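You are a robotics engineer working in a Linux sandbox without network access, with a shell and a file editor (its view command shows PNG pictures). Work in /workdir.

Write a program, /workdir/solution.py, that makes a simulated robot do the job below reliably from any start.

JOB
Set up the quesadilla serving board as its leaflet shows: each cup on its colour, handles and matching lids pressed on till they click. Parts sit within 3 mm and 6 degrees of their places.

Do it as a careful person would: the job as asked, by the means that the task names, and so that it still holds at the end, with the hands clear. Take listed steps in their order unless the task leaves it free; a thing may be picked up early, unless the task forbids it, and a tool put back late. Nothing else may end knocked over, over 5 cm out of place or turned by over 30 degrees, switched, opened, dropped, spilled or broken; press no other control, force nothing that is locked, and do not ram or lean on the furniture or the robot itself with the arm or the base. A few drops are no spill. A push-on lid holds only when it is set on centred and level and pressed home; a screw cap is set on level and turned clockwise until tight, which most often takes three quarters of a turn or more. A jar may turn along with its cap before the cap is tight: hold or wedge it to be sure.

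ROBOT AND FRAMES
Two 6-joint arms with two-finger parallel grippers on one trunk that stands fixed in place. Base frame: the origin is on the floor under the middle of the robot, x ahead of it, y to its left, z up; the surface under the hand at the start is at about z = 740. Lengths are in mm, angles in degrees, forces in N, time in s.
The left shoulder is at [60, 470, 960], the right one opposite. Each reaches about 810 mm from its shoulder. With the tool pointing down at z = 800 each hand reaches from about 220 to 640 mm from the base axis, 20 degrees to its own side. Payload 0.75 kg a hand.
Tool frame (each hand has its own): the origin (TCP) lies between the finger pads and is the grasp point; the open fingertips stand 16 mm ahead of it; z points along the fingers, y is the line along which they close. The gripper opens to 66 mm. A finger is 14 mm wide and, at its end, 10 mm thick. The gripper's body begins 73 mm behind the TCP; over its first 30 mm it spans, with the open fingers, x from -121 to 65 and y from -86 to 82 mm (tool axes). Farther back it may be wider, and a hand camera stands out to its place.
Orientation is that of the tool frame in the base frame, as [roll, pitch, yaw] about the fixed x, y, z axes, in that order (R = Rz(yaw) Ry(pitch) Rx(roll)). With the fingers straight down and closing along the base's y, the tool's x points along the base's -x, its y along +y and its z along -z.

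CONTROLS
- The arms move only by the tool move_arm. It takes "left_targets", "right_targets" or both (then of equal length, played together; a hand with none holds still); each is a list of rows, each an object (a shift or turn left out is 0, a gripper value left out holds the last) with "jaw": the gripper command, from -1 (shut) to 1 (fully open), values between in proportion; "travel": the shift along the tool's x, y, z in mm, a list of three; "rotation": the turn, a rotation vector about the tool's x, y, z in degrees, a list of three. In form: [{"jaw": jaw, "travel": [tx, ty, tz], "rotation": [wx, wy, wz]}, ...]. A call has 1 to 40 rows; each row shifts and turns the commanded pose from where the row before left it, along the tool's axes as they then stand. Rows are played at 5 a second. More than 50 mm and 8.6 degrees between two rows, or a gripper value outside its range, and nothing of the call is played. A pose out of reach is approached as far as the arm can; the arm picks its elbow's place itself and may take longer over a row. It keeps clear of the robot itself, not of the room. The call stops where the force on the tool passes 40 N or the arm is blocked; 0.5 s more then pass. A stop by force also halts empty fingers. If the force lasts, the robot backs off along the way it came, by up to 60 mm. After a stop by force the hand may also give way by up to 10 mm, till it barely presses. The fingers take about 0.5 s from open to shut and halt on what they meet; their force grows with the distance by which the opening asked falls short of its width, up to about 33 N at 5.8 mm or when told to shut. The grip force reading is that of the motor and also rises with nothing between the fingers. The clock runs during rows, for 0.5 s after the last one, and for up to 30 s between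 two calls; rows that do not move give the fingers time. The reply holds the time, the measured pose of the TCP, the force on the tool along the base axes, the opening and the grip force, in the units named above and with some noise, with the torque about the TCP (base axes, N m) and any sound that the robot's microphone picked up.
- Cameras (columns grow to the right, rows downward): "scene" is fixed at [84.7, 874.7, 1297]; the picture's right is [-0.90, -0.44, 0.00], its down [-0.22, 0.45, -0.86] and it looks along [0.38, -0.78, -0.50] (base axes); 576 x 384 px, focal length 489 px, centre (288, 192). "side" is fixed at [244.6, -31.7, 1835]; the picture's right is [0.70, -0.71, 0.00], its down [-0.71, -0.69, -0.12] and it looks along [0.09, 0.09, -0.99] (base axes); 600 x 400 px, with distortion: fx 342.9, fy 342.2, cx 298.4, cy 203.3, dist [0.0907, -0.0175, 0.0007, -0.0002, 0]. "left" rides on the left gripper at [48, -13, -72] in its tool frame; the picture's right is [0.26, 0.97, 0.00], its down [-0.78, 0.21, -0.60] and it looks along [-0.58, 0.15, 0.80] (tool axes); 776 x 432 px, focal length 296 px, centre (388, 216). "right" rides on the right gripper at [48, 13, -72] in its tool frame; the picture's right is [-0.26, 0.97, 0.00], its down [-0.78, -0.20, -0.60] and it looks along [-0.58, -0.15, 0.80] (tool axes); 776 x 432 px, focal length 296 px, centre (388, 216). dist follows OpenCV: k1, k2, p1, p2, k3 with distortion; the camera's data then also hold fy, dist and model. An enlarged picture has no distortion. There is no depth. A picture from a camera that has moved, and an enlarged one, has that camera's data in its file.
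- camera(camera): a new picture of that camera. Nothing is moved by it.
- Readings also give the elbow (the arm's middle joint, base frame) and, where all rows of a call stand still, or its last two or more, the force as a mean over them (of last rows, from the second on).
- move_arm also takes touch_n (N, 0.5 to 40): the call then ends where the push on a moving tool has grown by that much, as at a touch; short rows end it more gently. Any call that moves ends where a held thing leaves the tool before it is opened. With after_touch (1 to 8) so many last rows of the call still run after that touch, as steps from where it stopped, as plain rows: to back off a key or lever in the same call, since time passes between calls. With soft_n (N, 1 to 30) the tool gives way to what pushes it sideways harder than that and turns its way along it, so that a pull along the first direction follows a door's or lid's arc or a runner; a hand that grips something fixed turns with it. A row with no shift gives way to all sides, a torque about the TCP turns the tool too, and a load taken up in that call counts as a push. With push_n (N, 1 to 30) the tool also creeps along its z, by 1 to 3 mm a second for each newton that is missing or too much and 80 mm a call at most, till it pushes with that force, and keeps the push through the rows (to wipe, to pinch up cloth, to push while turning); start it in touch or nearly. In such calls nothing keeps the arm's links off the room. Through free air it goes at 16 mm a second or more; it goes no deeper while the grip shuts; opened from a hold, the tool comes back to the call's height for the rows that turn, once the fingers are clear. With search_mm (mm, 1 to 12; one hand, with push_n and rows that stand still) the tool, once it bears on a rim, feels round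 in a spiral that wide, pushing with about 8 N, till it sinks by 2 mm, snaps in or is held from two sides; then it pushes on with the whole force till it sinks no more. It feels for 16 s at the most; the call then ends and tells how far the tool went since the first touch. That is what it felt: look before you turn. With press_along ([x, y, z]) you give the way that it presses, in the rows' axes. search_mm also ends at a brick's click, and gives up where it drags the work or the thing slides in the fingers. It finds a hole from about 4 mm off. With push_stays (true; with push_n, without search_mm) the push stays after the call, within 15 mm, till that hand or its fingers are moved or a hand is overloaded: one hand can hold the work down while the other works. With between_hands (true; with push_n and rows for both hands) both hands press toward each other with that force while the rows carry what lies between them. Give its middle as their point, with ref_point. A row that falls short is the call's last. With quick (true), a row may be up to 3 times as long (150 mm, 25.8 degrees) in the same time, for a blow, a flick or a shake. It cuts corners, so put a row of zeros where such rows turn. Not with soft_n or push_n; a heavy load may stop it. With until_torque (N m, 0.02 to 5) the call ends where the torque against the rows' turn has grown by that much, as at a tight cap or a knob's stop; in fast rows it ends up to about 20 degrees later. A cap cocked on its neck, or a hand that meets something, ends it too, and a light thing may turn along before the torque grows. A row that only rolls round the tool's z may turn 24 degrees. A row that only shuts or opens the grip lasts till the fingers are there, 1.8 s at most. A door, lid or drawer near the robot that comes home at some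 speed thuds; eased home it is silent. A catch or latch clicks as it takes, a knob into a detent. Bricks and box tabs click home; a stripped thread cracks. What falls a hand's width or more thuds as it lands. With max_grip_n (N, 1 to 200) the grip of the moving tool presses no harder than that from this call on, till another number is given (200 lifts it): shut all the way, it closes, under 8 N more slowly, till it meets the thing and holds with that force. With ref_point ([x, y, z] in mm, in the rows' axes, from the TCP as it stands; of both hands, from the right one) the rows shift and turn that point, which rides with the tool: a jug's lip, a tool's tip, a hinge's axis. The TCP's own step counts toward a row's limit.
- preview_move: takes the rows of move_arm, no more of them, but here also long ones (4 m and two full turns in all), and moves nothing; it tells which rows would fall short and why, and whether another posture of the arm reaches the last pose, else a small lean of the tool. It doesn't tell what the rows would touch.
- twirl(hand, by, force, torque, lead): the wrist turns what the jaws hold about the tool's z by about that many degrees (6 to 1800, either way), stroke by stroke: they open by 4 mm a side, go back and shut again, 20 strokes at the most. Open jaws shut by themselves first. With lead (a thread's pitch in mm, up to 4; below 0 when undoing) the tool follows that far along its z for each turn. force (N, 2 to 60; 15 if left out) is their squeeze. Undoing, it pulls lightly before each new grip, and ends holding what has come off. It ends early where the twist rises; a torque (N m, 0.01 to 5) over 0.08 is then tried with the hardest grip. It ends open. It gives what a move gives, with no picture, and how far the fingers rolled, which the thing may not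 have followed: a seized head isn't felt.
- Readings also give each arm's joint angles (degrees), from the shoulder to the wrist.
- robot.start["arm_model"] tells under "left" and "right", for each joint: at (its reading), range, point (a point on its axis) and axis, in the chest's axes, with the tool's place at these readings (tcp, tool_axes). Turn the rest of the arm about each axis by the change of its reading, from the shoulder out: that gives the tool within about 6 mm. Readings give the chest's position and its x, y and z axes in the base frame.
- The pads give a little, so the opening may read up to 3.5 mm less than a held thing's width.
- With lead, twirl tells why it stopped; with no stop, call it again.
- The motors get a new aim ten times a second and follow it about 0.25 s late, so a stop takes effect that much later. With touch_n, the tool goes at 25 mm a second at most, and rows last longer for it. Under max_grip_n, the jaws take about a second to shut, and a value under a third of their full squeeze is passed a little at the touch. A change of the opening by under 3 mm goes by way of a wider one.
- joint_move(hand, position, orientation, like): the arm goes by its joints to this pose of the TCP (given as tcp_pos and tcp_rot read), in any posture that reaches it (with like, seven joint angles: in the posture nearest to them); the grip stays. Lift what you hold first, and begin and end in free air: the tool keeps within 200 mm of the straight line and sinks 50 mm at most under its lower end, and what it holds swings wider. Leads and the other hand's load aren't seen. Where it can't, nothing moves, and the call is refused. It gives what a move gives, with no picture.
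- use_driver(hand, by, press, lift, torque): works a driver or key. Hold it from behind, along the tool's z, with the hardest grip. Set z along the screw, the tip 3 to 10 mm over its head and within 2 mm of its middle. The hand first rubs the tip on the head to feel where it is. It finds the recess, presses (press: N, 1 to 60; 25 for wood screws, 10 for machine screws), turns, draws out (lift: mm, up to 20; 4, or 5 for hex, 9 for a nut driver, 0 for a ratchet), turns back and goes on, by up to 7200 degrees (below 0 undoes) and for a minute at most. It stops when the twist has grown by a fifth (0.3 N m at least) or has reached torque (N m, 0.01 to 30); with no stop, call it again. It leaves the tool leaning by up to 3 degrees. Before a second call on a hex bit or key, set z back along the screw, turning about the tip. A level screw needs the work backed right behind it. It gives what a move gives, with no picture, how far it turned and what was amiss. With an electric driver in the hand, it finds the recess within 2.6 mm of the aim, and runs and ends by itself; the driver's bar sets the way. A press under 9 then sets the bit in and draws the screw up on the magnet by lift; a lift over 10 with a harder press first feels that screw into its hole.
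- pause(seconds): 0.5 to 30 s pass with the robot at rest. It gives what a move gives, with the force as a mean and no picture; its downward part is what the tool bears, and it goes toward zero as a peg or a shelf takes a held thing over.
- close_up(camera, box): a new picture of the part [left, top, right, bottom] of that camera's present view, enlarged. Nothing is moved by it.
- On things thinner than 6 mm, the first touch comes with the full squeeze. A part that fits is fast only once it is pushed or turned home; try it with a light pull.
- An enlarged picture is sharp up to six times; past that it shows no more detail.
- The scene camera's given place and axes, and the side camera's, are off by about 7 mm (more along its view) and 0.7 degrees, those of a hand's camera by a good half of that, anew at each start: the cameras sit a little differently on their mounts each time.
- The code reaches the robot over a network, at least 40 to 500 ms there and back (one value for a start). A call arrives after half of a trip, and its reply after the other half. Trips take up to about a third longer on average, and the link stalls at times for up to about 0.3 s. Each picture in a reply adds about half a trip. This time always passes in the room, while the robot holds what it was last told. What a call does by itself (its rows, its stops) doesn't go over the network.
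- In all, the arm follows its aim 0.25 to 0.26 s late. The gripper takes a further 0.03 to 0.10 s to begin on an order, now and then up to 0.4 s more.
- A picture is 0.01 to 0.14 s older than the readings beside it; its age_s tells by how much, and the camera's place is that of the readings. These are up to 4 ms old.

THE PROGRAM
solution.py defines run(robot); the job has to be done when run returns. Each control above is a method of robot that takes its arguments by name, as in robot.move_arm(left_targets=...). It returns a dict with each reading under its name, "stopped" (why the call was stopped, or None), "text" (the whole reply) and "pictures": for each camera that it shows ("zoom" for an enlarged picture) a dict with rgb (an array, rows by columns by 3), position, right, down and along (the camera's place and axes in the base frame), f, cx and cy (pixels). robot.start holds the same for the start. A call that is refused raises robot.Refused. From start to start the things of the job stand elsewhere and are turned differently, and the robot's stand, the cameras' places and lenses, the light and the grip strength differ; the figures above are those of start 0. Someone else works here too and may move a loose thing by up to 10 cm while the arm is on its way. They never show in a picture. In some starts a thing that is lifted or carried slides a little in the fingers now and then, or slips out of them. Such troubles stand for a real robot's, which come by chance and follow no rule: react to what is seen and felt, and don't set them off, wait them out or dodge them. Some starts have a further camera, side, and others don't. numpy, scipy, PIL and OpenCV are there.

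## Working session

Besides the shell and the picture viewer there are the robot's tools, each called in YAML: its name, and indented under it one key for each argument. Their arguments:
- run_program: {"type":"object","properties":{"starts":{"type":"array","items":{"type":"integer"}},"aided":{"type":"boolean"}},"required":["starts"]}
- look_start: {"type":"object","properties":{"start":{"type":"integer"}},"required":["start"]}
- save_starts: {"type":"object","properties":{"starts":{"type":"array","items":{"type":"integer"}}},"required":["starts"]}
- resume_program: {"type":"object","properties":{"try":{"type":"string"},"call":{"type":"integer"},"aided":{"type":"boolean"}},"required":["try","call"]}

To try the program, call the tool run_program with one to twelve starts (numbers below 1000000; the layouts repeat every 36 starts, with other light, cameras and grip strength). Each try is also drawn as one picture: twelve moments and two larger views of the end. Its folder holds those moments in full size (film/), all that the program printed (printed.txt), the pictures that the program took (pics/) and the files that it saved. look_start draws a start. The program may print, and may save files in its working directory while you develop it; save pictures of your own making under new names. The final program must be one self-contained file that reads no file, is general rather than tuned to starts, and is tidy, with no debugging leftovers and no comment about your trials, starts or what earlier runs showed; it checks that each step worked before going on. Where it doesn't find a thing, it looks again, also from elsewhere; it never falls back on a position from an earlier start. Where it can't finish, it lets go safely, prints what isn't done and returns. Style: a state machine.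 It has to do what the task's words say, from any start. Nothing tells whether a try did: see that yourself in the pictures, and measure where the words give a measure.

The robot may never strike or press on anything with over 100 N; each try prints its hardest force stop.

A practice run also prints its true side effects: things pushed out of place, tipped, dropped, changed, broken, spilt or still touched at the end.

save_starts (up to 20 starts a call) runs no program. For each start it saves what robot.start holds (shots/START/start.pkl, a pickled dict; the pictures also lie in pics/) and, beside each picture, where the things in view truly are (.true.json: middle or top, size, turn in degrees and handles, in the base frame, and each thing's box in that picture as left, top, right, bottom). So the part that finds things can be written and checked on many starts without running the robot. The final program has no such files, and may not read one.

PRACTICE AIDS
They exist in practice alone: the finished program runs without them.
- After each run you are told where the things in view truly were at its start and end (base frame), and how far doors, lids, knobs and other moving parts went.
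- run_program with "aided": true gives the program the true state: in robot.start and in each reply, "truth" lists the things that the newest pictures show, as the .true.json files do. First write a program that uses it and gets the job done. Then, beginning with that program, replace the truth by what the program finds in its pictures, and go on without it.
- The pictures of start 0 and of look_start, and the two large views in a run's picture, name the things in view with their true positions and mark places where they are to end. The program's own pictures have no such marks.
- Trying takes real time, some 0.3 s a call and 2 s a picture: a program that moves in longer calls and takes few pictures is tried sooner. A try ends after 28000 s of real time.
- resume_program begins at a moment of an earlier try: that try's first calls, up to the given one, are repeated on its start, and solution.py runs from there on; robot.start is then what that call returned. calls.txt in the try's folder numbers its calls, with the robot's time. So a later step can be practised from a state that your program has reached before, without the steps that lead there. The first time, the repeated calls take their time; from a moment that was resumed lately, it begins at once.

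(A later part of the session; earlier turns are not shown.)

```bash
cd /workdir/dev; cat p4_arm.py p5_plan.py p6_world.py
```

```text
# ---------------------------------------------------------------- moving an arm

LIMITS = np.array([[-100, -75, 18.5, -150, 12, -170], [100, 80, 160, 150, 120, 170]], float)
WIDE_OPEN = 66.0
CLEAR_Z = 848.0


class Trouble(Exception):
    """A step did not go as it should."""


def can_reach(hand, T):
    if norm(wrist(hand, T)) > REACH:
        return False
    q = inverse(hand, T)
    return bool((q > LIMITS[0]).all() and (q < LIMITS[1]).all())


def drawn_in(hand, T, spare=0.0):
    """The pose, drawn level toward the shoulder as far as is needed to reach it."""
    w = wrist(hand, T)
    room = np.sqrt(max((REACH - spare) ** 2 - w[2] ** 2, 1.0))
    return shift(*(w[:2] * min(0.0, room / norm(w[:2]) - 1))) @ T


def heading(hand, point):
    way = np.asarray(point, float) - SHOULDER[hand]
    return np.arctan2(way[1], way[0]) / RAD


def parked(hand):
    point = (340, 500 * SIDE[hand], 1030)
    return flat(*point, heading(hand, point)) @ pose(DOWN)


def peering(hand, point, distance, yaw=0.0, lean=0.0):
    """A pose from which the hand's camera sees a point, clear of the fingers. The line of sight is turned
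    by yaw from the arm's heading and leans by lean, and also outward as far as the arm needs."""
    sight = turn(2, yaw) @ turn(1, -lean) @ pose(DOWN) @ shift(z=-distance) @ turn(1, 14) @ shift(*-nominal_mount(hand)[:3, 3])
    for outward in range(0, 60, 3):
        T = flat(*point, heading(hand, point)) @ turn(1, -outward) @ sight
        if can_reach(hand, T):
            return T
    return None


def line(A, B, step, twist=0.0):
    """Poses from after A up to B. The twist is the part of the turn that is made about the upright."""
    rest = rotvec(inv(A) @ turn(2, -twist) @ B)
    count = int(max(1, np.ceil(max(norm(B[:3, 3] - A[:3, 3]) / step, (abs(twist) + norm(rest)) / (0.2 * step)))))
    return [pose(turn(2, twist * t)[:3, :3] @ A[:3, :3] @ rot(rest * t), A[:3, 3] + t * (B[:3, 3] - A[:3, 3]))
            for t in np.arange(1, count + 1) / count]


def swing(hand, A, B, step):
    """A way from A to B that turns the wrist the way round on which it stays within its range."""
    qa, qb = inverse(hand, A), inverse(hand, B)
    near = (qb[0] - qa[0]) - (qb[5] - qa[5])
    D = B[:3, :3] @ A[:3, :3].T
    twist = np.arctan2(D[1, 0] - D[0, 1], D[0, 0] + D[1, 1]) / RAD
    twist += 360 * round((near - twist) / 360)
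    return [drawn_in(hand, T, -4.0) for T in line(A, B, step, twist)]


class Arm:
    """One arm. Poses given to it are true ones. Its joints stick, so each is commanded ahead of
    where it is to come to rest, by a lead that depends on the way it moves and is learnt on the go."""

    def __init__(self, robot, hand):
        self.robot, self.hand, self.calibration = robot, hand, Calibration(hand)
        self.leads = np.array([[-0.15, -2.5, -0.4, -0.25, -0.25, -0.25], [0.15, -0.35, 0.2, 0.25, 0.25, 0.25]])
        self.bias, self.load = np.zeros(3), None
        self.take(robot.start)
        self.command, self.anchored = self.reading, False

    def take(self, reply):
        self.reply, self.opening = reply, reply[self.hand + "_opening"]
        turned = Rotation.from_euler("xyz", reply[self.hand + "_tcp_rot"], degrees=True).as_matrix()
        self.reading = pose(turned, reply[self.hand + "_tcp_pos"] + self.bias)

    @property
    def tool(self):
        return self.calibration.true(self.reading)

    T = tool

    def look(self):
        self.picture = self.robot.camera(camera=self.hand)["pictures"][self.hand]
        view = self.calibration.view(self.picture, fingers(round(self.opening)))
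        self.bias = self.bias + np.clip(0.2 * (view.reading - self.reading)[:3, 3], -0.05, 0.05)
        self.reading = view.reading
        return view

    def play(self, rows, **options):
        for first in range(0, len(rows), 40):
            self.take(self.robot.move_arm(**{self.hand + "_targets": rows[first:first + 40]}, **options))
            if self.reply["stopped"] or "push_n" in options:
                self.command, self.anchored = self.reading, False
                break
        return self.reply["stopped"]

    def follow(self, poses, rest=1, jaws=None, learn=True, **options):
        """Moves through the poses, one in each row."""
        start = q = inverse(self.hand, self.reading)
        lead, ways, rows = inverse(self.hand, self.command) - q, np.zeros(6), []
        for T in poses:
            target = inverse(self.hand, self.calibration.reading(T))
            moves = np.abs(target - q) > 0.03
            start = np.where(moves & (np.sign(target - q) != ways), q, start)
            ways, q = np.where(moves, np.sign(target - q), ways), np.where(moves, target, q)
            lead = np.where(ways == 0, lead, np.where(ways > 0, self.leads[1], self.leads[0]))
            for command in line(self.command, forward(self.hand, target + lead), 42.0):
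                step, self.command = offset(self.command, command), command
                rows.append({"travel": step[:3].tolist(), "rotation": step[3:].tolist()})
        if jaws is not None:
            rows[0]["jaw"] = jaw_value(jaws)
        if self.play(rows + [{}] * rest, **options):
            raise Trouble(f"the {self.hand} arm was stopped: {self.reply['stopped']}")
        if learn:
            self.learn(start, ways, target, lead)

    def learn(self, start, ways, target, lead):
        reached = inverse(self.hand, self.reading)
        for j in np.flatnonzero(ways):
            side, short = int(ways[j] > 0), target[j] - reached[j]
            if (reached[j] - start[j]) * ways[j] > 0.05 or short * ways[j] > 0.08:
                self.leads[side, j] = lead[j] + np.clip(short, -1.0, 1.0)

    def move(self, T, step, **options):
        self.follow(line(self.tool, T, step), **options)

    def travel(self, T, jaws=None):
        """Goes to a pose, over all that stands on the table."""
        points = np.vstack([FINGER_WEDGE] + [solid.corners for solid in HAND_BODY]
                           + ([apply(self.load.local, self.load.kind.shape.corners)] if self.load else []))
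        A, step = self.tool, 30.0 if self.load else 40.0
        up, over = (drawn_in(self.hand, shift(z=max(0.0, CLEAR_Z - apply(P, points)[:, 2].min())) @ P, -4.0) for P in (A, T))
        if not self.anchored:
            self.follow(line(A, up, step), learn=False)
            self.anchor()
            A = up = self.tool
        way = line(A, up, step) + swing(self.hand, up, over, step) + [over] + line(over, T, 0.7 * step)
        self.follow(way, rest=2, jaws=jaws)

    def anchor(self):
        """Makes the commanded pose known again."""
        self.command = drawn_in(self.hand, self.command, 3.0)
        angles = Rotation.from_matrix(self.command[:3, :3]).as_euler("xyz", degrees=True)
        self.take(self.robot.joint_move(hand=self.hand, position=self.command[:3, 3].tolist(), orientation=angles.tolist(),
                                        like=list(self.reply[self.hand + "_joint angles"])))
        self.anchored = True

    def set_jaws(self, opening, squeeze=200.0):
        self.play([{"jaw": jaw_value(opening)}, {}], max_grip_n=squeeze)


def jaw_value(opening):
    return float(np.clip(2 * opening / WIDE_OPEN - 1, -1, 1))


# ---------------------------------------------------------------- planning grips

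class Room:
    """The things as obstacles for the hand."""

    def __init__(self, things):
        self.cloud = np.vstack([apply(thing.T, thing.kind.shape.skin) for thing in things])
        self.slabs = [(thing.kind.shape.solids[0], inv(thing.T)) for thing in things if thing.kind in (BOARD, RACK)]

    def gap(self, solids, points, corners):
        gaps = [solid.depth(points).min(initial=99.0) for solid in solids] + [corners[:, 2].min() - TABLE_Z]
        return min(gaps + [slab_.depth(apply(back, corners)).min() for slab_, back in self.slabs])

    def crowding(self, T, opening):
        """A cost for how near the fingers and the hand's body come to things."""
        points = apply(inv(T), self.cloud[np.linalg.norm(self.cloud - T[:3, 3], axis=1) < 190])
        mirrored = np.c_[points[:, 0], np.abs(points[:, 1]) - opening / 2, points[:, 2]]
        finger = self.gap(FINGER, mirrored[np.abs(points[:, 0]) < 45], apply(T, fingers(round(opening)).corners))
        corners = apply(T, np.vstack([solid.corners for solid in HAND_BODY]))
        body = self.gap(HAND_BODY, points[points[:, 2] < -45], corners)
        if finger < 0.5 or body < 3:
            return np.inf
        at_leaflet = (corners[:, 0] - 0.3 * (corners[:, 2] - TABLE_Z)).max() - 700
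        return (6 * ramp(finger, 6, 0) ** 2 + 6 * ramp(body, 16, 2) ** 2 + 8 * ramp(at_leaflet, 0, 50) ** 2
                + 3 * ramp(corners[:, 2].min(), 785, 755))


def grip_pose(kind, lean, tip=0.0):
    """The tool in a part's frame. It leans about the line along which the jaws close; if it also tips
    about the part's long axis, the closing jaws turn the part that much."""
    return shift(z=kind.grip_z) @ turn(0, tip) @ turn(1, -lean) @ pose(DOWN) @ shift(*((0, 0, 7) - FINGERTIP))


def strain(hand, T):
    """A cost for how near to its limits the arm comes at a pose and while lifting from it."""
    if not (can_reach(hand, T) and can_reach(hand, shift(z=45) @ T)):
        return np.inf
    q = inverse(hand, T)
    return 1.5 * ramp(norm(wrist(hand, T)), 560, REACH) ** 2 + (q[5] / 150) ** 4 + (q[3] / 110) ** 4 + ramp(q[4], 40, 12)


def stance(room, hand, kind, T, grips, leaving):
    """The cheapest way to hold a part that is at a pose: its cost, and the tool's pose in the part's frame.
    grips lists such poses with their costs; the part's symmetry adds more."""
    options = [(cost + strain(hand, T @ turn(2, yaw) @ G), turn(2, yaw) @ G) for cost, G in grips for yaw in kind.turns]
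    best = (np.inf, None)
    for cost, G in sorted(options, key=lambda option: option[0]):
        if cost >= best[0]:
            break
        cost += room.crowding(T @ G, kind.width + kind.spare * (0.6 if leaving else 1))
        if cost < best[0]:
            best = (cost, G)
    return best


Carry = collections.namedtuple("Carry", "cost hand grip held")
NO_CARRY = Carry(np.inf, None, None, None)


def plan_carry(room, kind, source, target, free_standing, limit=np.inf):
    """The cheapest way for one hand to take a part from one pose to another."""
    best = NO_CARRY
    tips = (0, 10, -10, 20, -20, 30, -30) if free_standing and not kind.round else (0,)
    for lean in sorted(range(0 if kind.round else -56, 57, 8), key=abs):
        base = (lean / 25) ** 2
        for hand in HANDS:
            if base < min(best.cost, limit):
                held = grip_pose(kind, lean)
                cost = base + stance(room, hand, kind, target, [(0.0, held)], True)[0]
                if cost < min(best.cost, limit):
                    more, grip = stance(room, hand, kind, source, [(abs(tip) / 5, grip_pose(kind, lean, tip)) for tip in tips], False)
                    if cost + more < min(best.cost, limit):
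                        best = Carry(cost + more, hand, grip, held)
    return best


# ---------------------------------------------------------------- what is known of the table

def upright(T, z):
    return flat(T[0, 3], T[1, 3], z, yaw_of(T))


def apart(A, B):
    return norm((A - B)[:2, 3])


class World:
    """The board, the rack and the parts, as far as they have been found."""

    def __init__(self):
        self.board, self.rack, self.parts = None, None, []

    def things(self, *left_out):
        return [thing for thing in [self.board, self.rack] + self.parts if thing and thing not in left_out]

    def fit(self, views, thing, T, sigma, coarse=True):
        """Fits a thing, together with all that stands in it, from the pose T on."""
        riders = [part for part in self.parts if part.carrier is thing]
        shape = Group([(thing.kind.shape, np.eye(4))] + [(part.kind.shape, part.local) for part in riders])
        blockers = [(other.kind.shape, other.T) for other in self.things(thing, *riders) if apart(other.T, T) < 260]
        return track(views, shape, T, sigma, blockers, coarse)

    def fit_standing(self, view, thing, shifted, turned):
        """Fits a thing that stands on the table, allowing for what the calibration leaves."""
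        T = upright(thing.T, BOARD_Z if thing is self.board else TABLE_Z)
        own = np.diag([shifted, shifted, 2.5 * (thing.kind is QUESADILLA), 0, 0, 0 if thing.kind.round else turned])
        spread = np.hstack([own, about(view.tool, T, [0, 0, 0.9, 0.2, 0.2, 0])])
        return self.fit([view], thing, T, spread[:, spread.any(0)])

    def spot(self, views, plan, kind, count):
        """The likeliest things of a kind in the views, each with its merit, best first."""
        found = []
        for score, T in sweep_colour(views, plan, kind, count):
            shape = Group([(RACK.shape, np.eye(4))] + [(k.shape, L) for k, L in RACK_SEATS]) if kind is RACK else kind.shape
            near = best_views(views, shape, T, 3) if score > 0.15 else []
            if near:
                fit = track(near, shape, T, [5, 5, 2.5 if kind is QUESADILLA else 1, 0, 0, 0 if kind.round else 5])
                found.append((fit.support * min(1.0, 0.4 + score), fit.T))
        return sorted(found, key=lambda item: -item[0])

    def is_free(self, kind, T):
        """Whether a thing at this pose would keep clear of the known ones."""
        core = apply(T, 0.6 * kind.shape.corners + 0.4 * kind.shape.corners.mean(0))
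        return not any(solid.depth(apply(inv(thing.T), core)).min() < 0
                       for thing in self.things() for solid in thing.kind.shape.solids)
```

```bash
cd /workdir/dev; cat p7_job.py x1.py devlog.py replay.py dbg.py mo.py data.py tworld.py build.py
```

```text
# ---------------------------------------------------------------- the job

class Job:
    def __init__(self, robot):
        self.robot, self.world = robot, World()
        self.arms = {hand: Arm(robot, hand) for hand in HANDS}
        self.arm = None

    def use(self, hand):
        """Makes room for one arm by parking the other."""
        if self.arm and self.arm.hand != hand:
            self.arm.travel(parked(self.arm.hand))
        self.arm = self.arms[hand]
        return self.arm

    def peer(self, point, distance, yaw=0.0, lean=0.0):
        T = peering(self.arm.hand, point, distance, yaw, lean)
        if T is None:
            return None
        self.arm.travel(T, None if self.arm.load else WIDE_OPEN)
        return self.arm.look()

    def calibrate(self):
        for hand in HANDS:
            self.arms[hand].anchor()
        self.use("right")
        board, sightings, self.views = None, [], []
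        for hand in HANDS:
            arm, side = self.use(hand), SIDE[hand]
            self.peer((400, 40 * side, BOARD_Z) if board is None else board[:3, 3], 320, 45 * side, 14)
            arm.calibration.fit_mount(arm.picture, round(arm.opening))
            view = arm.calibration.view(arm.picture, fingers(round(arm.opening)))
            if board is None:
                board = sweep_board(view, Plan(200, 640, -340, 340, 3.0), np.arange(0, 360, 4), BOARD.shape.marks)[0][1]
            pictures = []
            for n, sight in enumerate((None, (230, -50, 5), (220, 0, 35), (200, 100, 15), (210, 45, 28), (190, 10, 12))):
                if sight:
                    view = self.peer(board[:3, 3], sight[0], sight[1] * side, sight[2])
                    if view is None:
                        continue
                pictures.append(arm.picture)
                fit = track([view], BOARD.shape, board, about(view.tool, board, np.array([8, 8, 8, 2.5, 2.5, 2.5]) * (0.4 if n else 1)))
                if fit.support > 0.6:
                    sightings.append(Sighting(arm.calibration, view, fit))
                    board, misfit = calibrate([a.calibration for a in self.arms.values()], sightings, board)
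            self.views += [arm.calibration.view(picture, fingers(66)) for picture in pictures]
            for x, y, yaw in ((620, 70, 0), (640, 270, 0), (480, 290, 0), (330, 270, 0), (430, 250, 90)):
                point = (x, board[1, 3] + y * side - 40 * (side < 0), TABLE_Z)
                view = self.peer(point, 300, yaw * side - heading(hand, point), 8 * (x > 600))
                self.views += [view] if view else []
        self.world.board = Thing(BOARD, board)

    def survey(self):
        world = self.world
        middle = world.board.T[1, 3]
        plan = Plan(220, 780, middle - 540, middle + 440, 3.0)
        world.rack = Thing(RACK, world.spot(self.views, Plan(240, 640, middle - 540, middle + 440, 3.0), RACK, 4)[0][1])
        world.parts += [Thing(kind, local, world.rack) for kind, local in RACK_SEATS]
        for kind, count in [(HANDLE, 2)] + [(kind, 1) for kind in [*LIDS.values(), *CUPS.values()]] + [(QUESADILLA, 4)]:
            for merit, T in world.spot(self.views, plan, kind, 3 * count + 1):
                if count and merit > 0.3 and world.is_free(kind, T):
                    world.parts.append(Thing(kind, T))
                    count -= 1

    def refit(self, part, view, shifted, turned):
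        thing = part.carrier or part
        fit = self.world.fit_standing(view, thing, shifted, turned)
        if fit.support > 0.3:
            thing.put(fit.T)
        return fit

    def pick(self, part, carry):
        arm, kind = self.use(carry.hand), part.kind
        arm.travel(shift(z=35) @ part.T @ carry.grip @ shift(z=-35), WIDE_OPEN)
        self.refit(part, arm.look(), 5, 4)
        arm.move(shift(z=24) @ part.T @ carry.grip, 14, jaws=kind.width + kind.spare, rest=2)
        self.refit(part, arm.look(), 1.5, 1.2)
        for height, step in ((5, 8), (0, 2.5)):
            arm.move(shift(z=height) @ part.T @ carry.grip, step)
        arm.set_jaws(0, kind.squeeze)
        part.carrier, part.local, arm.load = arm, inv(carry.held) if lean_of(carry.grip @ inv(carry.held)) > 0.1 else inv(carry.grip), part
        A = arm.tool
        arm.follow(line(A, shift(z=15) @ A, 4) + line(shift(z=15) @ A, shift(z=45) @ A, 10))
        self.refit_load(arm.look(), 1.0)

    def refit_load(self, view, scale):
        part = self.arm.load
        sigma = np.array([2.5, 0.7, 2.5, 2.5, 3.5, 1.5]) * scale
        pad = view.tool @ shift(*FINGERTIP - (0, 0, 5))
        spread = about(pad, part.T, sigma[[0, 1, 2, 3, 4, 5]])
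        if part.kind.round:
            spread[5] = 0
        fit = self.world.fit([view], part, part.T, spread)
        if fit.support > 0.3:
            part.put(fit.T, self.arm)
        return fit

    def place(self, seat):
        arm, world = self.arm, self.world
        part, board = arm.load, world.board
        kind = part.kind
        cost, grip = stance(Room(world.things(part)), arm.hand, kind, board.T @ seat, [(0.0, inv(part.local))], True)
        seat = seat @ grip @ part.local

        def above(height):
            return board.T @ shift(z=kind.depth + height) @ seat @ inv(part.local)
        arm.travel(above(28))
        for height in (12, 6):
            view = arm.look()
            self.refit_load(view, 0.6)
            self.refit(board, view, 3 if height == 12 else 1, 2 if height == 12 else 0.6)
            arm.move(above(height), 6)
        for height in (4, 2.5, 1):
            arm.move(above(height), 2)
        arm.look()
        arm.move(above(-3.5), 1.5, learn=False)
        return above
import rec, devlog, traceback
def run(robot):
    robot=rec.Recorder(robot); say=devlog.hook(globals(),robot); J=Job(robot); W=J.world
    J.calibrate(); J.survey()
    for t in W.things(): say(t.kind.title,t.T[:3,3],round(yaw_of(t.T)))
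    for si,k in ((0,0),(0,1),(1,4),(1,3),(2,2),(3,2),(4,0)):
      try:
        kind,seat=LEAFLET_STEPS[si][k]; say('=====',kind.title)
        c=[p for p in W.parts if p.kind is kind and p.carrier is not W.board]
        carry,part=min([(plan_carry(Room(W.things(p)),kind,p.T,W.board.T@seat,p.carrier is None),p) for p in c],key=lambda x:x[0].cost)
        say('plan',carry.cost,carry.hand,180-lean_of(carry.held))
        J.pick(part,carry); above=J.place(seat); a=J.arm
        short=a.tool[2,3]-above(-3.5)[2,3]; say('short',short)
        down=(a.tool[:3,:3].T@-UP).tolist()
        if short>1.8 and kind.name!='lid':
            a.play([{}]*3,push_n=12,search_mm=3,press_along=down)
        elif kind.name in('lid','handle'):
            a.play([{}]*8,push_n=20,press_along=down)
        else:
            a.move(above(-kind.depth-1),3,learn=False)
        say('height',a.tool[2,3]-above(-kind.depth)[2,3]); J.refit_load(a.look(),.6)
        a.set_jaws(kind.width+kind.spare*.6); part.put(part.T,W.board); a.load=None
        A=a.tool; a.follow(line(A,shift(z=25)@A,6)+line(shift(z=25)@A,shift(z=35)@A@shift(z=-35),15),learn=False)
        a.set_jaws(66); v=a.look(); P=part.local; W.parts.remove(part); J.refit(W.board,v,2,1); W.parts.append(part)
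        f=W.fit([v],part,part.T,[2,2,2,2,2,0 if kind.round else 2]); part.put(f.T,W.board); say('final',offset(seat,part.local))
      except Exception: say(traceback.format_exc()); break
    print(robot.n,robot.t)
"dev only: logging hooks, applied to the solution's globals"
import numpy as np, cv2, os, dbg, types, time
np.set_printoptions(suppress=True,precision=1,linewidth=220,floatmode='fixed')
def hook(g,robot,pics=True,quiet=False):
    S=types.SimpleNamespace(**g); Arm,World=g['Arm'],g['World']
    os.makedirs('dbg',exist_ok=True); log=open('log.txt','w')
    def say(*a): print(robot.n,*a,file=log,flush=True)
    g['say']=say
    follow=Arm.follow
    def f(s,poses,*a,**k):
        try: return follow(s,poses,*a,**k)
        finally:
            T=s.tool; W=poses[-1]
            say('move',s.hand[0],len(poses),W[:3,3],'err',T[:3,3]-W[:3,3],S.rotvec(T@S.inv(W)),'F',np.array(s.reply[s.hand+'_contact_force']),'op',s.opening,sound(s.reply))
    Arm.follow=f
    def sound(r):
        t=[l for l in r['text'].split('\n') if not l.startswith(('left_','right_','time_s','chest')) and l.strip()]
        return ' | '.join(t)[:400]
    g['sound']=sound
    play=Arm.play
    def p(s,rows,**k):
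        r=play(s,rows,**k)
        if k: say('play',k,s.tool[:3,3],'op',s.opening,'grip',s.reply[s.hand+'_grip_force'],'F',np.array(s.reply[s.hand+'_contact_force']),sound(s.reply))
        return r
    Arm.play=p
    fit=World.fit; cnt=[0]
    def w(s,views,thing,T,sigma,*a,**k):
        r=fit(s,views,thing,T,sigma,*a,**k); cnt[0]+=1
        say('fit',cnt[0],thing.kind.title,'sup %.2f seen %.0f share %.2f'%(r.support,r.seen,r.share),'d',S.offset(T,r.T),'at',r.T[:3,3])
        if pics:
            riders=[p for p in s.parts if p.carrier is thing]
            sh=S.Group([(thing.kind.shape,np.eye(4))]+[(p.kind.shape,p.local) for p in riders])
            bl=[(o.kind.shape,o.T) for o in s.things(thing,*riders)]
            im=dbg.draw(S,views[0],[(sh,r.T,bl)]); cv2.putText(im,'%d #%d %s %.2f'%(robot.n,cnt[0],thing.kind.title,r.support),(5,425),0,.6,(0,255,0),2)
            cv2.imwrite('dbg/%03d.jpg'%cnt[0],im)
        return r
    World.fit=w
    return say
"offline replay of a run with its own solution.py; returns the globals and all World.fit calls"
import sys,os,rec,devlog,tempfile,pickle
def replay(path,stop=10**9,src=None):
    path=os.path.abspath(path); g={'__name__':'x'}; exec(compile(open(src or path+'/solution.py').read(),'solution.py','exec'),g)
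    R=rec.Replay(path,stop); R.t=0; rec.Recorder=lambda r:r; fits=[]; jobs=[]
    fit=g['World'].fit
    def f(s,views,thing,T,sigma,*a,**k):
        r=fit(s,views,thing,T,sigma,*a,**k); fits.append(dict(n=R.n,view=views[0],thing=thing,T0=T,fit=r,all=[(t,t.T.copy(),t.carrier) for t in s.things()])); return r
    g['World'].fit=f
    init=g['Job'].__init__
    def i(s,*a): jobs.append(s); init(s,*a)
    g['Job'].__init__=i
    cwd=os.getcwd(); os.makedirs('/tmp/rp',exist_ok=True); os.chdir('/tmp/rp')
    try: g['run'](R)
    except rec.End as e: print('END',e)
    os.chdir(cwd)
    return g,jobs[0],fits
import numpy as np, cv2
def draw(S,view,items,k=1,gamma=.8):
    im=(np.clip(view.rgb[...,::-1]*.8,0,1)**gamma*255).astype('u1'); im=cv2.resize(im,None,fx=k,fy=k).copy()
    cols=[(0,255,255),(255,0,255),(0,255,0),(255,255,0),(0,0,255)]
    for i,it in enumerate(items):
        e=S.Edges(view,it[0],it[1],it[2] if len(it)>2 else ())
        for x in e.uv: cv2.circle(im,tuple(((x+.5)*k*16-8).astype(int)),14,cols[i%5],-1,cv2.LINE_AA,4)
    return im
def grid(ims,cols,path='/tmp/m.png',s=1):
    h=max(i.shape[0] for i in ims); w=max(i.shape[1] for i in ims)
    ims=[cv2.copyMakeBorder(i,0,h-i.shape[0],0,w-i.shape[1],0) for i in ims]
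    while len(ims)%cols: ims.append(ims[0]*0)
    m=np.vstack([np.hstack(ims[i:i+cols]) for i in range(0,len(ims),cols)])
    cv2.imwrite(path,m if s==1 else cv2.resize(m,None,fx=s,fy=s,interpolation=cv2.INTER_AREA))
import sys,cv2,dbg
d=sys.argv[1]; ids=[int(x) for x in sys.argv[2].split(',')]; cols=int(sys.argv[3]) if len(sys.argv)>3 else 2; s=float(sys.argv[4]) if len(sys.argv)>4 else 1
dbg.grid([cv2.imread(f'{d}/dbg/{i:03d}.jpg') for i in ids],cols,s=s)
import pickle, sol as S, numpy as np, json
def truth(s):
    return json.load(open(f'/workdir/shots/{s}/pics/000_scene.true.json'))['things']
def views(s):
    F=S.fingers(66)
    if s in (4,6,14):
        B,out=pickle.load(open(f'/tmp/views{s}.pkl','rb')); return B,[S.View(p,fr,[(F,tool)]) for h,p,fr,tool in out[::2]]
    B,cal,pics,L=pickle.load(open(f'/workdir/runs/009_start{s}/out.pkl','rb')); C={}
    for h in S.HANDS: C[h]=S.Calibration(h); C[h].values,C[h].mount=cal[h]
    return B,[C[h].view(p,F) for h,p in pics]
def runviews(path):
    import rec
    cal,fits=pickle.load(open(path+'/cal.pkl','rb')); C={}; V={}; n=0; op={h:66 for h in S.HANDS}
    for h in S.HANDS: C[h]=S.Calibration(h); C[h].values,C[h].mount=cal[h]
    for name,k,r in rec.load(path)[1:]:
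        if isinstance(r,str): continue
        n+=1
        if name=='camera' and k['camera'] in S.HANDS:
            h=k['camera']; V[n]=C[h].view(rec.unpack(r)['pictures'][h],S.fingers(round(op[h]))); V[n].hand=h
        elif 'left_opening' in r: op={h:r[h+'_opening'] for h in S.HANDS}
    return V,fits
import sys,time; sys.path.insert(0,'/workdir/dev')
from sol import *; import data
np.set_printoptions(suppress=True,precision=1,linewidth=200)
def world(s):
    T=data.truth(s); b=[t for t in T if 'board' in t['name']][0]
    board=Thing(BOARD,flat(*b['centre'][:2],764,b['yaw']))
    d=np.array([t['centre'][:2]+[t['yaw']] for t in T if t['name']=='divider']).mean(0)
    rack=Thing(RACK,flat(d[0],d[1],740,d[2]))
    parts=[Thing(k,L,rack) for k,L in RACK_SEATS]
    for t in T:
        if t['name']=='toasted quesadilla': parts.append(Thing(QUESADILLA,flat(*t['centre'][:2],t['foot_top_z'][0],t['yaw']+90)))
        for n,c in (('salsa','red'),('sour','white'),('guac','green')):
            if t['name'].startswith(n): parts.append(Thing(CUPS[c],flat(*t['centre'][:2],740)))
    return board,rack,parts
if __name__=='__main__':
  for s in range(20):
    board,rack,parts=world(s); t=time.time(); out=[]
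    for step in LEAFLET_STEPS:
        o=[]
        for kind,L in step[::-1]:
            c=[p for p in parts if p.kind is kind and p.carrier is not board]
            if not c: parts.append(Thing(kind,L,board)); continue
            plans=[(plan_carry(Room([board,rack]+[q for q in parts if q is not p]),kind,p.T,board.T@L,p.carrier is None and p.T[2,3]<742),p) for p in c]
            pl,p=min(plans,key=lambda x:x[0].cost)
            o.append('--' if pl.hand is None else '%s%d/%.0f'%(pl.hand[0],180-lean_of(pl.held),pl.cost)); p.put(board.T@L,board)
        if o: out.append(step[0][0].name[:3]+' '+' '.join(o))
    print(s,board.T[:2,3],' | '.join(out),'%.0fs'%(time.time()-t))
import glob,sys
src=''.join(open(f).read() for f in sorted(glob.glob('/workdir/dev/p[0-9]_*.py')))
open('/workdir/dev/sol.py','w').write(src)
if len(sys.argv)>1:
    foot='' if sys.argv[1]=='final' else '\n\nimport sys; sys.path.insert(0,"/workdir/dev")\n'+open('/workdir/dev/'+sys.argv[1]).read()
    open('/workdir/solution.py','w').write(src+foot)
print(len(src.splitlines()),'lines')
```

View /workdir/start0/pics/000_scene.png

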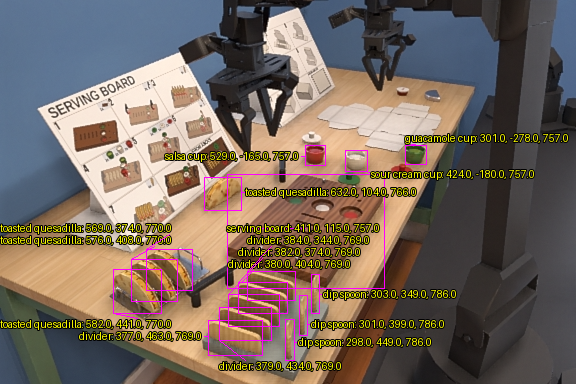

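```bash
cd /workdir/dev; cat rec.py joints.py x2.py; ls ../runs; ls ../runs/011_start*; head -c 1500 ../runs/010_start9/log.txt
```

```text
"dev only: record every call and reply; replay them offline"
import pickle, numpy as np, cv2, os, time
class Recorder:
    def __init__(s,robot):
        s._r=robot; s.start=robot.start; s.Refused=robot.Refused; s.n=0; s.f=open('rec.pkl','wb'); pickle.dump(('start',{},robot.start),s.f); s.t=0
    def __getattr__(s,name):
        fn=getattr(s._r,name)
        def call(**k):
            t=time.time()
            try: r=fn(**k)
            except s.Refused as e:
                pickle.dump((name,k,str(e)),s.f); s.f.flush(); raise
            s.n+=1; s.t+=time.time()-t
            q=dict(r)
            if r.get('pictures'): q['pictures']={c:{**p,'rgb':cv2.imencode('.png',p['rgb'],[cv2.IMWRITE_PNG_COMPRESSION,1])[1]} for c,p in r['pictures'].items()}
            pickle.dump((name,k,q),s.f); s.f.flush(); return r
        return call
def load(path):
    out=[]
    with open(os.path.join(path,'rec.pkl'),'rb') as f:
        while True:
            try: out.append(pickle.load(f))
            except EOFError: return out
def unpack(r):
    if isinstance(r,dict) and r.get('pictures'):
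        r=dict(r); r['pictures']={c:{**p,'rgb':p['rgb'] if p['rgb'].ndim==3 else cv2.imdecode(p['rgb'],1)} for c,p in r['pictures'].items()}
    return r
class End(BaseException): pass
class Replay:
    class Refused(Exception): pass
    def __init__(s,path,stop=10**9):
        s.log=load(path); s.start=s.log[0][2]; s.n=0; s.i=0; s.stop=stop
    def __getattr__(s,name):
        def call(**k):
            s.i+=1
            if s.i>=len(s.log) or s.n>=s.stop: raise End('end of record')
            nm,kk,r=s.log[s.i]
            if nm!=name or set(kk)!=set(k): raise End(f'diverged at {s.n+1}: {name} {list(k)} vs {nm} {list(kk)}')
            if isinstance(r,str): raise s.Refused(r)
            s.n+=1; return unpack(r)
        return call
import sys; import rec; from sol import *
np.set_printoptions(suppress=True,precision=2,linewidth=220,floatmode='fixed',sign=' ')
def P(r,h): return pose(Rotation.from_euler('xyz',r[h+'_tcp_rot'],degrees=True).as_matrix(),r[h+'_tcp_pos'])
def extract(path):
    log=rec.load(path); cmd={h:None for h in HANDS}; last={h:P(log[0][2],h) for h in HANDS}; out=[]; n=0; tprev=0
    for name,k,r in log[1:]:
        if isinstance(r,str): continue
        n+=1
        if name=='joint_move':
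            h=k['hand']; cmd[h]=pose(Rotation.from_euler('xyz',k['orientation'],degrees=True).as_matrix(),k['position']); last[h]=P(r,h)
        if name=='move_arm':
            h='left' if 'left_targets' in k else 'right'
            if cmd[h] is not None:
                traj=[inverse(h,cmd[h])]
                for row in k[h+'_targets']:
                    cmd[h]=nudge(cmd[h],np.r_[row.get('travel',[0,0,0]),row.get('rotation',[0,0,0])]); traj.append(inverse(h,cmd[h]))
                if r['stopped'] or 'push_n' in k: cmd[h]=P(r,h)
                else: out.append(dict(n=n,h=h,traj=np.array(traj),q0=inverse(h,last[h]),q1=inverse(h,P(r,h)),op=r[h+'_opening'],F=np.array(r[h+'_contact_force']),ja=r[h+'_joint angles'],M=np.array(r[h+'_ft_torque']),T=P(r,h),C=cmd[h],rows=k[h+'_targets']))
            last[h]=P(r,h)
        if name=='camera' and k['camera'] in HANDS:
            h=k['camera']; T=camera_frame(r['pictures'][h])@inv(nominal_mount(h))
            if out and out[-1]['h']==h: out[-1]['q2']=inverse(h,T)
    return out
def jac(h,q):
    T=forward(h,q); J=[]
    for j in range(6):
        d=np.zeros(6); d[j]=.01; U=forward(h,q+d); J.append(np.r_[(U-T)[:3,3]/1000,rotvec(U@inv(T))*RAD]/(.01*RAD))
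    return np.array(J).T
if __name__=='__main__':
    out=extract(sys.argv[1]); a,b=int(sys.argv[2]),int(sys.argv[3])
    for o in out:
        if a<=o['n']<=b:
            print(o['n'],o['h'][0],'%2d'%len(o['traj']),'q',o['q1'][1:3].round(0),'dcmd',o['traj'][-1]-o['traj'][0],'dq',o['q1']-o['q0'],'lag',o['traj'][-1]-o['q1'])
import rec
def run(robot):
    robot=rec.Recorder(robot); a=Arm(robot,'left'); r=Arm(robot,'right'); r.anchor(); r.travel(parked('right')); h='left'
    a.learn=lambda *x:None
    a.anchor(); T=flat(426,44,880,0)@pose(DOWN); a.travel(shift(z=40)@T); a.anchor()
    def to(C,n=1):
        rows=[]
        for P in [nudge(a.command,offset(a.command,C)*(i+1)/n) for i in range(n)]:
            s=offset(a.command,P); a.command=P; rows.append({'travel':s[:3].tolist(),'rotation':s[3:].tolist()})
        a.play(rows+[{}])
    def dq(j,d,n=1): q=inverse(h,a.command); q[j]+=d; to(forward(h,q),n)
    to(shift(z=-60)@a.command,6)
    for i in range(5): to(shift(z=-1.5)@a.command)
    for i in range(8): dq(2,-.3)
    for i in range(8): dq(2,.3)
    for d in (-1.2,0,1.2,0,-1.2,1.2): dq(2,d)
    for d in (-2.4,2.4): dq(2,d,8)
    u=unit(np.array([366,-426,0.]))
    for d in (1,1,1,1,1,-1,-1,-1,-1,-1,-1): to(shift(*u*d)@a.command)
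    for d in (.3,.3,.3,.3,-.3,-.3,-.3,-.3): dq(4,d)
    to(a.command@turn(2,9.6),40); to(a.command@turn(2,-9.6),2); to(shift(z=-9.6)@a.command,40)
002_start4
003_start4
004_start4
005_start14
005_start4
005_start6
006_start6
007_start4
008_start0
008_start13
008_start9
009_start13
009_start9
010_start9
011_start9
calls.txt
film
film.png
pics
printed.txt
rec.pkl
solution.py
3 move r 13 [ 340.0 -500.0 1030.0] err [-0.4  3.2  3.8] [ 0.2 -0.7 -0.1] F [0.0 1.2 1.7] op 65.8 right joints allow a turn about the tool's z of: [170.0, -170.0]
4 move l 8 [ 372.5   56.1 1001.9] err [-1.5  2.9 -1.7] [ 0.3  0.7 -0.1] F [-5.9  7.2 -3.3] op 66.0 left joints allow a turn about the tool's z of: [220.0, -120.0]
6 move l 16 [439.2  49.2 914.7] err [ 0.2 -2.4 -1.8] [-0.1 -0.3 -0.4] F [-5.6  7.6 -1.7] op 66.0 left joints allow a turn about the tool's z of: [120.0, -220.0]
8 move l 13 [408.4 109.5 893.7] err [-0.8  1.6  0.6] [0.0 0.3 0.3] F [ 5.1 -5.0 -1.2] op 66.0 left joints allow a turn about the tool's z of: [170.0, -170.0]
10 move l 19 [425.8  64.9 885.4] err [1.8 0.2 2.1] [ 0.1 -0.5  0.3] F [-4.8  5.6 -0.4] op 66.0 left joints allow a turn about the tool's z of: [270.0, -70.0]
12 move l 12 [403.3  73.6 890.6] err [-0.5 -0.1 -1.9] [0.1 0.2 0.1] F [ 4.8 -6.7 -1.3] op 66.0 left joints allow a turn about the tool's z of: [230.0, -110.0]
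14 move l 10 [449.7  65.7 875.6] err [-0.6  0.5 -1.5] [0.0 0.3 0.3] F [-7.0  6.6 -0.7] op 66.0 left joints allow a turn about the tool's z of: [180.0, -160.0]
16 move l 10 [570.2 171.7 950.3] err [ 1.5  3.2 -3.4] [ 0.5  0.1 -0.1] F [-7.7  4.3 -2.5] op 66.0 left joints allow a turn about the tool's z of: [200.0, -140.0]
18 move l 8 [605.2 350.3 956.4] err [-0.5 -2.2  0.9] [-0.0 -0.3 -0.6] F [-7.9  2.1 -1.4] op 66.0 left joints allow a turn about the tool's z of: [180.0, -160.0]
20 move l 6 [509.2 362.2 957.9] err [0.6 0.9 0.6] [ 0.0 -
```

```bash
cd /workdir/dev; python joints.py ../runs/011_start9 0 100 | cut -c1-175
```

```text
2 r 17 q [-94.00 100.00] dcmd [-58.42 -32.41  40.29   0.30  -9.60 -52.30] dq [-57.94 -32.99  40.89   0.32  -9.50 -51.97] lag [-0.51  0.33 -0.54 -0.05 -0.19 -0.36]
4 l 11 q [-32.00  33.00] dcmd [-12.90  32.67 -39.00   0.20   5.06 -13.09] dq [-12.38  32.13 -36.74  -0.05   4.17 -12.58] lag [-0.43  0.30 -2.15  0.29  0.79 -0.54]
6 l  8 q [-30.00  40.00] dcmd [  0.00   1.41   8.85   0.00 -10.26  -0.05] dq [ -0.16   1.26   8.46   0.02 -10.01  -0.06] lag [-0.06 -0.26 -0.43  0.26  0.04 -0.31]
7 l  3 q [-30.00  40.00] dcmd [ 0.00  0.07  0.15  0.00 -0.23 -0.00] dq [-0.01 -0.05  0.29 -0.00 -0.24 -0.01] lag [-0.05 -0.14 -0.56  0.26  0.06 -0.30]
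8 l  3 q [-30.00  40.00] dcmd [ 0.00  0.07  0.15  0.00 -0.22 -0.00] dq [ 0.00  0.26 -0.13 -0.00 -0.13 -0.10] lag [-0.06 -0.32 -0.28  0.27 -0.03 -0.21]
9 l  3 q [-30.00  40.00] dcmd [-0.00  0.07  0.15  0.00 -0.22 -0.00] dq [ 0.00  0.12  0.07 -0.00 -0.20  0.00] lag [-0.06 -0.37 -0.21  0.27 -0.06 -0.21]
10 l  3 q [-29.00  40.00] dcmd [ 0.00  0.08  0.15  0.00 -0.22 -0.00] dq [-0.01  0.12  0.05 -0.00 -0.17 -0.01] lag [-0.05 -0.41 -0.11  0.27 -0.12 -0.20]
11 l  3 q [-29.00  40.00] dcmd [-0.00  0.08  0.14  0.00 -0.22 -0.00] dq [-0.03  0.11  0.20  0.07 -0.23 -0.04] lag [-0.02 -0.45 -0.17  0.20 -0.10 -0.16]
12 l  3 q [-29.00  40.00] dcmd [ 0.00  0.00 -0.30 -0.00  0.00  0.00] dq [ 0.01 -0.00  0.07  0.00 -0.06  0.01] lag [-0.03 -0.44 -0.53  0.20 -0.04 -0.17]
13 l  3 q [-29.00  40.00] dcmd [ 0.00  0.00 -0.30  0.00 -0.00 -0.00] dq [ 0.01  0.15 -0.14  0.10 -0.36  0.09] lag [-0.04 -0.59 -0.70  0.10  0.32 -0.26]
14 l  3 q [-29.00  40.00] dcmd [ 0.00 -0.00 -0.30  0.00  0.00  0.00] dq [ 0.00  0.01 -0.12 -0.00  0.11  0.00] lag [-0.04 -0.61 -0.88  0.10  0.21 -0.26]
15 l  3 q [-29.00  40.00] dcmd [-0.00 -0.00 -0.30  0.00  0.00  0.00] dq [-0.00  0.15 -0.59 -0.07  0.36 -0.09] lag [-0.04 -0.76 -0.59  0.17 -0.14 -0.17]
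16 l  3 q [-29.00  39.00] dcmd [-0.00  0.00 -0.30  0.00  0.00 -0.00] dq [-0.02 -0.11 -0.14  0.18 -0.16  0.05] lag [-0.02 -0.65 -0.75 -0.01  0.02 -0.22]
17 l  3 q [-29.00  39.00] dcmd [ 0.00  0.00 -0.30  0.00  0.00  0.00] dq [ 0.03  0.07 -0.72 -0.11  0.22 -0.05] lag [-0.04 -0.72 -0.33  0.10 -0.20 -0.17]
18 l  3 q [-29.00  39.00] dcmd [ 0.00  0.00 -0.30  0.00  0.00 -0.00] dq [-0.00  0.03 -0.07 -0.05 -0.17  0.01] lag [-0.04 -0.75 -0.56  0.15 -0.03 -0.18]
19 l  3 q [-29.00  38.00] dcmd [ 0.00 -0.00 -0.30  0.00 -0.00  0.00] dq [ 0.00  0.09 -0.32  0.15  0.10  0.08] lag [-0.04 -0.83 -0.54  0.00 -0.13 -0.26]
20 l  3 q [-29.00  39.00] dcmd [-0.00 -0.00  0.30  0.00  0.00 -0.00] dq [ 0.00 -0.10  0.37  0.00 -0.27  0.00] lag [-0.05 -0.73 -0.61  0.00  0.14 -0.26]
21 l  3 q [-29.00  39.00] dcmd [-0.00  0.00  0.30 -0.00  0.00 -0.00] dq [-0.00  0.00  0.40 -0.01 -0.26 -0.00] lag [-0.05 -0.73 -0.71  0.01  0.40 -0.26]
22 l  3 q [-29.00  39.00] dcmd [ 0.00  0.00  0.30 -0.00  0.00  0.00] dq [-0.02 -0.03  0.09  0.00 -0.06 -0.02] lag [-0.03 -0.70 -0.50  0.01  0.47 -0.24]
23 l  3 q [-29.00  39.00] dcmd [ 0.00 -0.00  0.30  0.00 -0.00  0.00] dq [-0.01  0.11 -0.15  0.03  0.54 -0.02] lag [-0.02 -0.81 -0.05 -0.02 -0.08 -0.22]
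24 l  3 q [-29.00  39.00] dcmd [ 0.00 -0.00  0.30  0.00  0.00  0.00] dq [-0.01  0.03  0.04  0.00 -0.07 -0.01] lag [-0.01 -0.84  0.21 -0.02 -0.01 -0.21]
25 l  3 q [-29.00  40.00] dcmd [-0.00 -0.00  0.30 -0.00 -0.00  0.00] dq [ 0.01  0.02  0.50 -0.04  0.04  0.02] lag [-0.02 -0.86  0.00  0.02 -0.05 -0.22]
26 l  3 q [-29.00  40.00] dcmd [-0.00 -0.00  0.30  0.00  0.00 -0.00] dq [-0.03 -0.03  0.26  0.06 -0.02 -0.05] lag [ 0.02 -0.84  0.04 -0.03 -0.03 -0.18]
27 l  3 q [-29.00  40.00] dcmd [ 0.00 -0.00  0.30 -0.00 -0.00  0.00] dq [ 0.02 -0.09  0.52 -0.02 -0.15  0.02] lag [ 0.00 -0.75 -0.17 -0.01  0.12 -0.20]
28 l  3 q [-29.00  39.00] dcmd [ 0.00 -0.00 -1.20  0.00  0.00  0.00] dq [-0.02  0.16 -0.83 -0.12  0.38  0.00] lag [ 0.02 -0.91 -0.54  0.11 -0.26 -0.20]
29 l  3 q [-29.00  39.00] dcmd [ 0.00 -0.00 -0.00  0.00  0.00  0.00] dq [ 0.03 -0.02  0.02 -0.07 -0.08  0.04] lag [-0.01 -0.89 -0.56  0.18 -0.18 -0.25]
30 l  3 q [-29.00  40.00] dcmd [-0.00 -0.00  1.20  0.00  0.00  0.00] dq [-0.00 -0.04  0.62  0.06 -0.36 -0.01] lag [-0.01 -0.85  0.02  0.12  0.18 -0.23]
31 l  3 q [-29.00  40.00] dcmd [ 0.00 -0.00  0.00  0.00  0.00  0.00] dq [ 0.01 -0.04  0.14  0.00 -0.10  0.01] lag [-0.01 -0.80 -0.13  0.12  0.28 -0.24]
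32 l  3 q [-29.00  40.00] dcmd [ 0.00 -0.00 -1.20  0.00 -0.00  0.00] dq [-0.01  0.04 -0.41  0.10  0.02 -0.03] lag [-0.01 -0.84 -0.92  0.02  0.26 -0.21]
33 l  3 q [-29.00  40.00] dcmd [-0.00 -0.00  1.20  0.00  0.00  0.00] dq [ 0.00  0.03  0.30  0.03  0.17 -0.01] lag [-0.01 -0.87 -0.02 -0.01  0.09 -0.21]
34 l 10 q [-29.00  38.00] dcmd [-0.00 -0.00 -2.40  0.00  0.00 -0.00] dq [-0.01  0.23 -2.04 -0.15  0.10 -0.07] lag [ 0.00 -1.10 -0.37  0.14 -0.01 -0.14]
35 l 10 q [-29.00  40.00] dcmd [ 0.00 -0.00  2.40 -0.00 -0.00  0.00] dq [-0.02 -0.06  2.21  0.12 -0.01  0.05] lag [ 0.02 -1.04 -0.19  0.02 -0.00 -0.19]
36 l  3 q [-29.00  40.00] dcmd [ 0.00  0.29 -0.55 -0.00  0.26  0.00] dq [-0.02 -0.02 -0.01  0.08 -0.04 -0.03] lag [ 0.04 -0.73 -0.73 -0.05  0.30 -0.15]
37 l  3 q [-29.00  40.00] dcmd [ 0.00  0.29 -0.55 -0.00  0.26  0.00] dq [-0.00  0.08 -0.69 -0.04  0.26  0.01] lag [ 0.04 -0.52 -0.59 -0.01  0.30 -0.16]
38 l  3 q [-28.00  39.00] dcmd [ 0.00  0.29 -0.56 -0.00  0.27  0.00] dq [ 0.04  0.36 -0.73 -0.07  0.29  0.05] lag [ 0.01 -0.59 -0.42  0.06  0.28 -0.20]
39 l  3 q [-28.00  38.00] dcmd [ 0.00  0.30 -0.57 -0.00  0.27  0.00] dq [-0.03  0.45 -0.81  0.07  0.43 -0.05] lag [ 0.04 -0.74 -0.18 -0.01  0.11 -0.16]
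40 l  3 q [-28.00  38.00] dcmd [ 0.00  0.30 -0.58 -0.00  0.28  0.00] dq [ 0.01  0.06 -0.13 -0.00  0.07  0.01] lag [ 0.03 -0.50 -0.63 -0.01  0.32 -0.16]
41 l  3 q [-28.00  38.00] dcmd [-0.00 -0.30  0.58  0.00 -0.28 -0.00] dq [ 0.00  0.06 -0.05  0.00 -0.00  0.00] lag [ 0.03 -0.86  0.01 -0.01  0.05 -0.17]
42 l  3 q [-28.00  38.00] dcmd [-0.00 -0.30  0.57  0.00 -0.27 -0.00] dq [ 0.03  0.02  0.28 -0.01 -0.15  0.03] lag [ 0.01 -1.17  0.30  0.00 -0.07 -0.20]
43 l  3 q [-28.00  39.00] dcmd [-0.00 -0.29  0.56  0.00 -0.27 -0.00] dq [ 0.01 -0.10  1.14 -0.03 -0.61  0.02] lag [-0.01 -1.36 -0.28  0.03  0.28 -0.21]
44 l  3 q [-28.00  39.00] dcmd [-0.00 -0.29  0.55  0.00 -0.26 -0.00] dq [ 0.01  0.08  0.18 -0.02  0.02  0.01] lag [-0.01 -1.73  0.09  0.06 -0.01 -0.23]
45 l  3 q [-28.00  40.00] dcmd [-0.00 -0.29  0.55  0.00 -0.26 -0.00] dq [-0.02 -0.02  0.71  0.04 -0.33 -0.03] lag [ 0.01 -2.00 -0.07  0.01  0.06 -0.20]
46 l  3 q [-28.00  41.00] dcmd [-0.00 -0.28  0.54  0.00 -0.26 -0.00] dq [ 0.02 -0.04  0.71 -0.02 -0.39  0.03] lag [-0.01 -2.25 -0.24  0.03  0.19 -0.23]
47 l  3 q [-28.00  41.00] dcmd [-0.00 -0.00 -0.00  0.00  0.30  0.00] dq [-0.03 -0.12  0.15  0.12  0.26 -0.05] lag [ 0.02 -2.13 -0.39 -0.09  0.24 -0.18]
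48 l  3 q [-28.00  41.00] dcmd [ 0.00 -0.00  0.00  0.00  0.30  0.00] dq [-0.01  0.13 -0.25 -0.12  0.61 -0.17] lag [ 0.03 -2.26 -0.14  0.03 -0.07 -0.00]
49 l  3 q [-28.00  41.00] dcmd [ 0.00 -0.00 -0.00 -0.00  0.30  0.00] dq [-0.04 -0.15  0.20  0.18  0.32 -0.06] lag [ 0.07 -2.11 -0.34 -0.15 -0.09  0.06]
50 l  3 q [-28.00  41.00] dcmd [-0.00 -0.00 -0.00 -0.00  0.30  0.00] dq [ 0.00 -0.01 -0.01 -0.00  0.03  0.00] lag [ 0.07 -2.09 -0.33 -0.15  0.18  0.06]
51 l  3 q [-28.00  41.00] dcmd [ 0.00  0.00 -0.00 -0.00 -0.30  0.00] dq [ 0.01 -0.05  0.05 -0.06 -0.08  0.12] lag [ 0.06 -2.05 -0.38 -0.09 -0.04 -0.05]
52 l  3 q [-28.00  41.00] dcmd [-0.00 -0.00 -0.00 -0.00 -0.30  0.00] dq [ 0.02  0.03  0.39 -0.25 -0.86  0.06] lag [ 0.04 -2.07 -0.76  0.16  0.52 -0.11]
53 l  3 q [-28.00  41.00] dcmd [ 0.00 -0.00 -0.00 -0.00 -0.30  0.00] dq [ 0.00  0.03 -0.09  0.00  0.06  0.00] lag [ 0.04 -2.10 -0.67  0.16  0.15 -0.11]
54 l  3 q [-28.00  41.00] dcmd [-0.00 -0.00 -0.00  0.00 -0.30  0.00] dq [ 0.01 -0.04  0.02  0.03 -0.41 -0.00] lag [ 0.03 -2.06 -0.70  0.13  0.26 -0.11]
55 l 41 q [-28.00  41.00] dcmd [ 0.00 -0.00 -0.00  0.00  0.00  9.60] dq [ 0.02 -0.12 -0.66  0.02  0.47  9.61] lag [ 0.01 -1.94 -0.04  0.10 -0.21 -0.12]
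56 l  2 q [-28.00  41.00] dcmd [ 0.00  0.00  0.00  0.00  0.00  0.00] dq [ 0.01 -0.02  0.04  0.00 -0.02  0.01] lag [ 0.00 -1.92 -0.08  0.10 -0.19 -0.13]
57 l  4 q [-28.00  41.00] dcmd [ 0.00  0.00  0.00  0.00  0.00 -9.60] dq [-0.01  0.04 -0.09  0.15  0.09 -9.45] lag [ 0.02 -1.96  0.02 -0.05 -0.28 -0.29]
58 l 41 q [-28.00  41.00] dcmd [ 0.00  0.54  0.85  0.00 -1.38 -0.01] dq [-0.04 -0.02  0.25  0.04 -0.79 -0.06] lag [ 0.05 -1.40  0.61 -0.09 -0.87 -0.23]
59 l  2 q [-28.00  41.00] dcmd [ 0.00  0.00  0.00  0.00  0.00  0.00] dq [-0.00 -0.03  0.08  0.00 -0.05 -0.00] lag [ 0.06 -1.37  0.53 -0.09 -0.82 -0.23]
```

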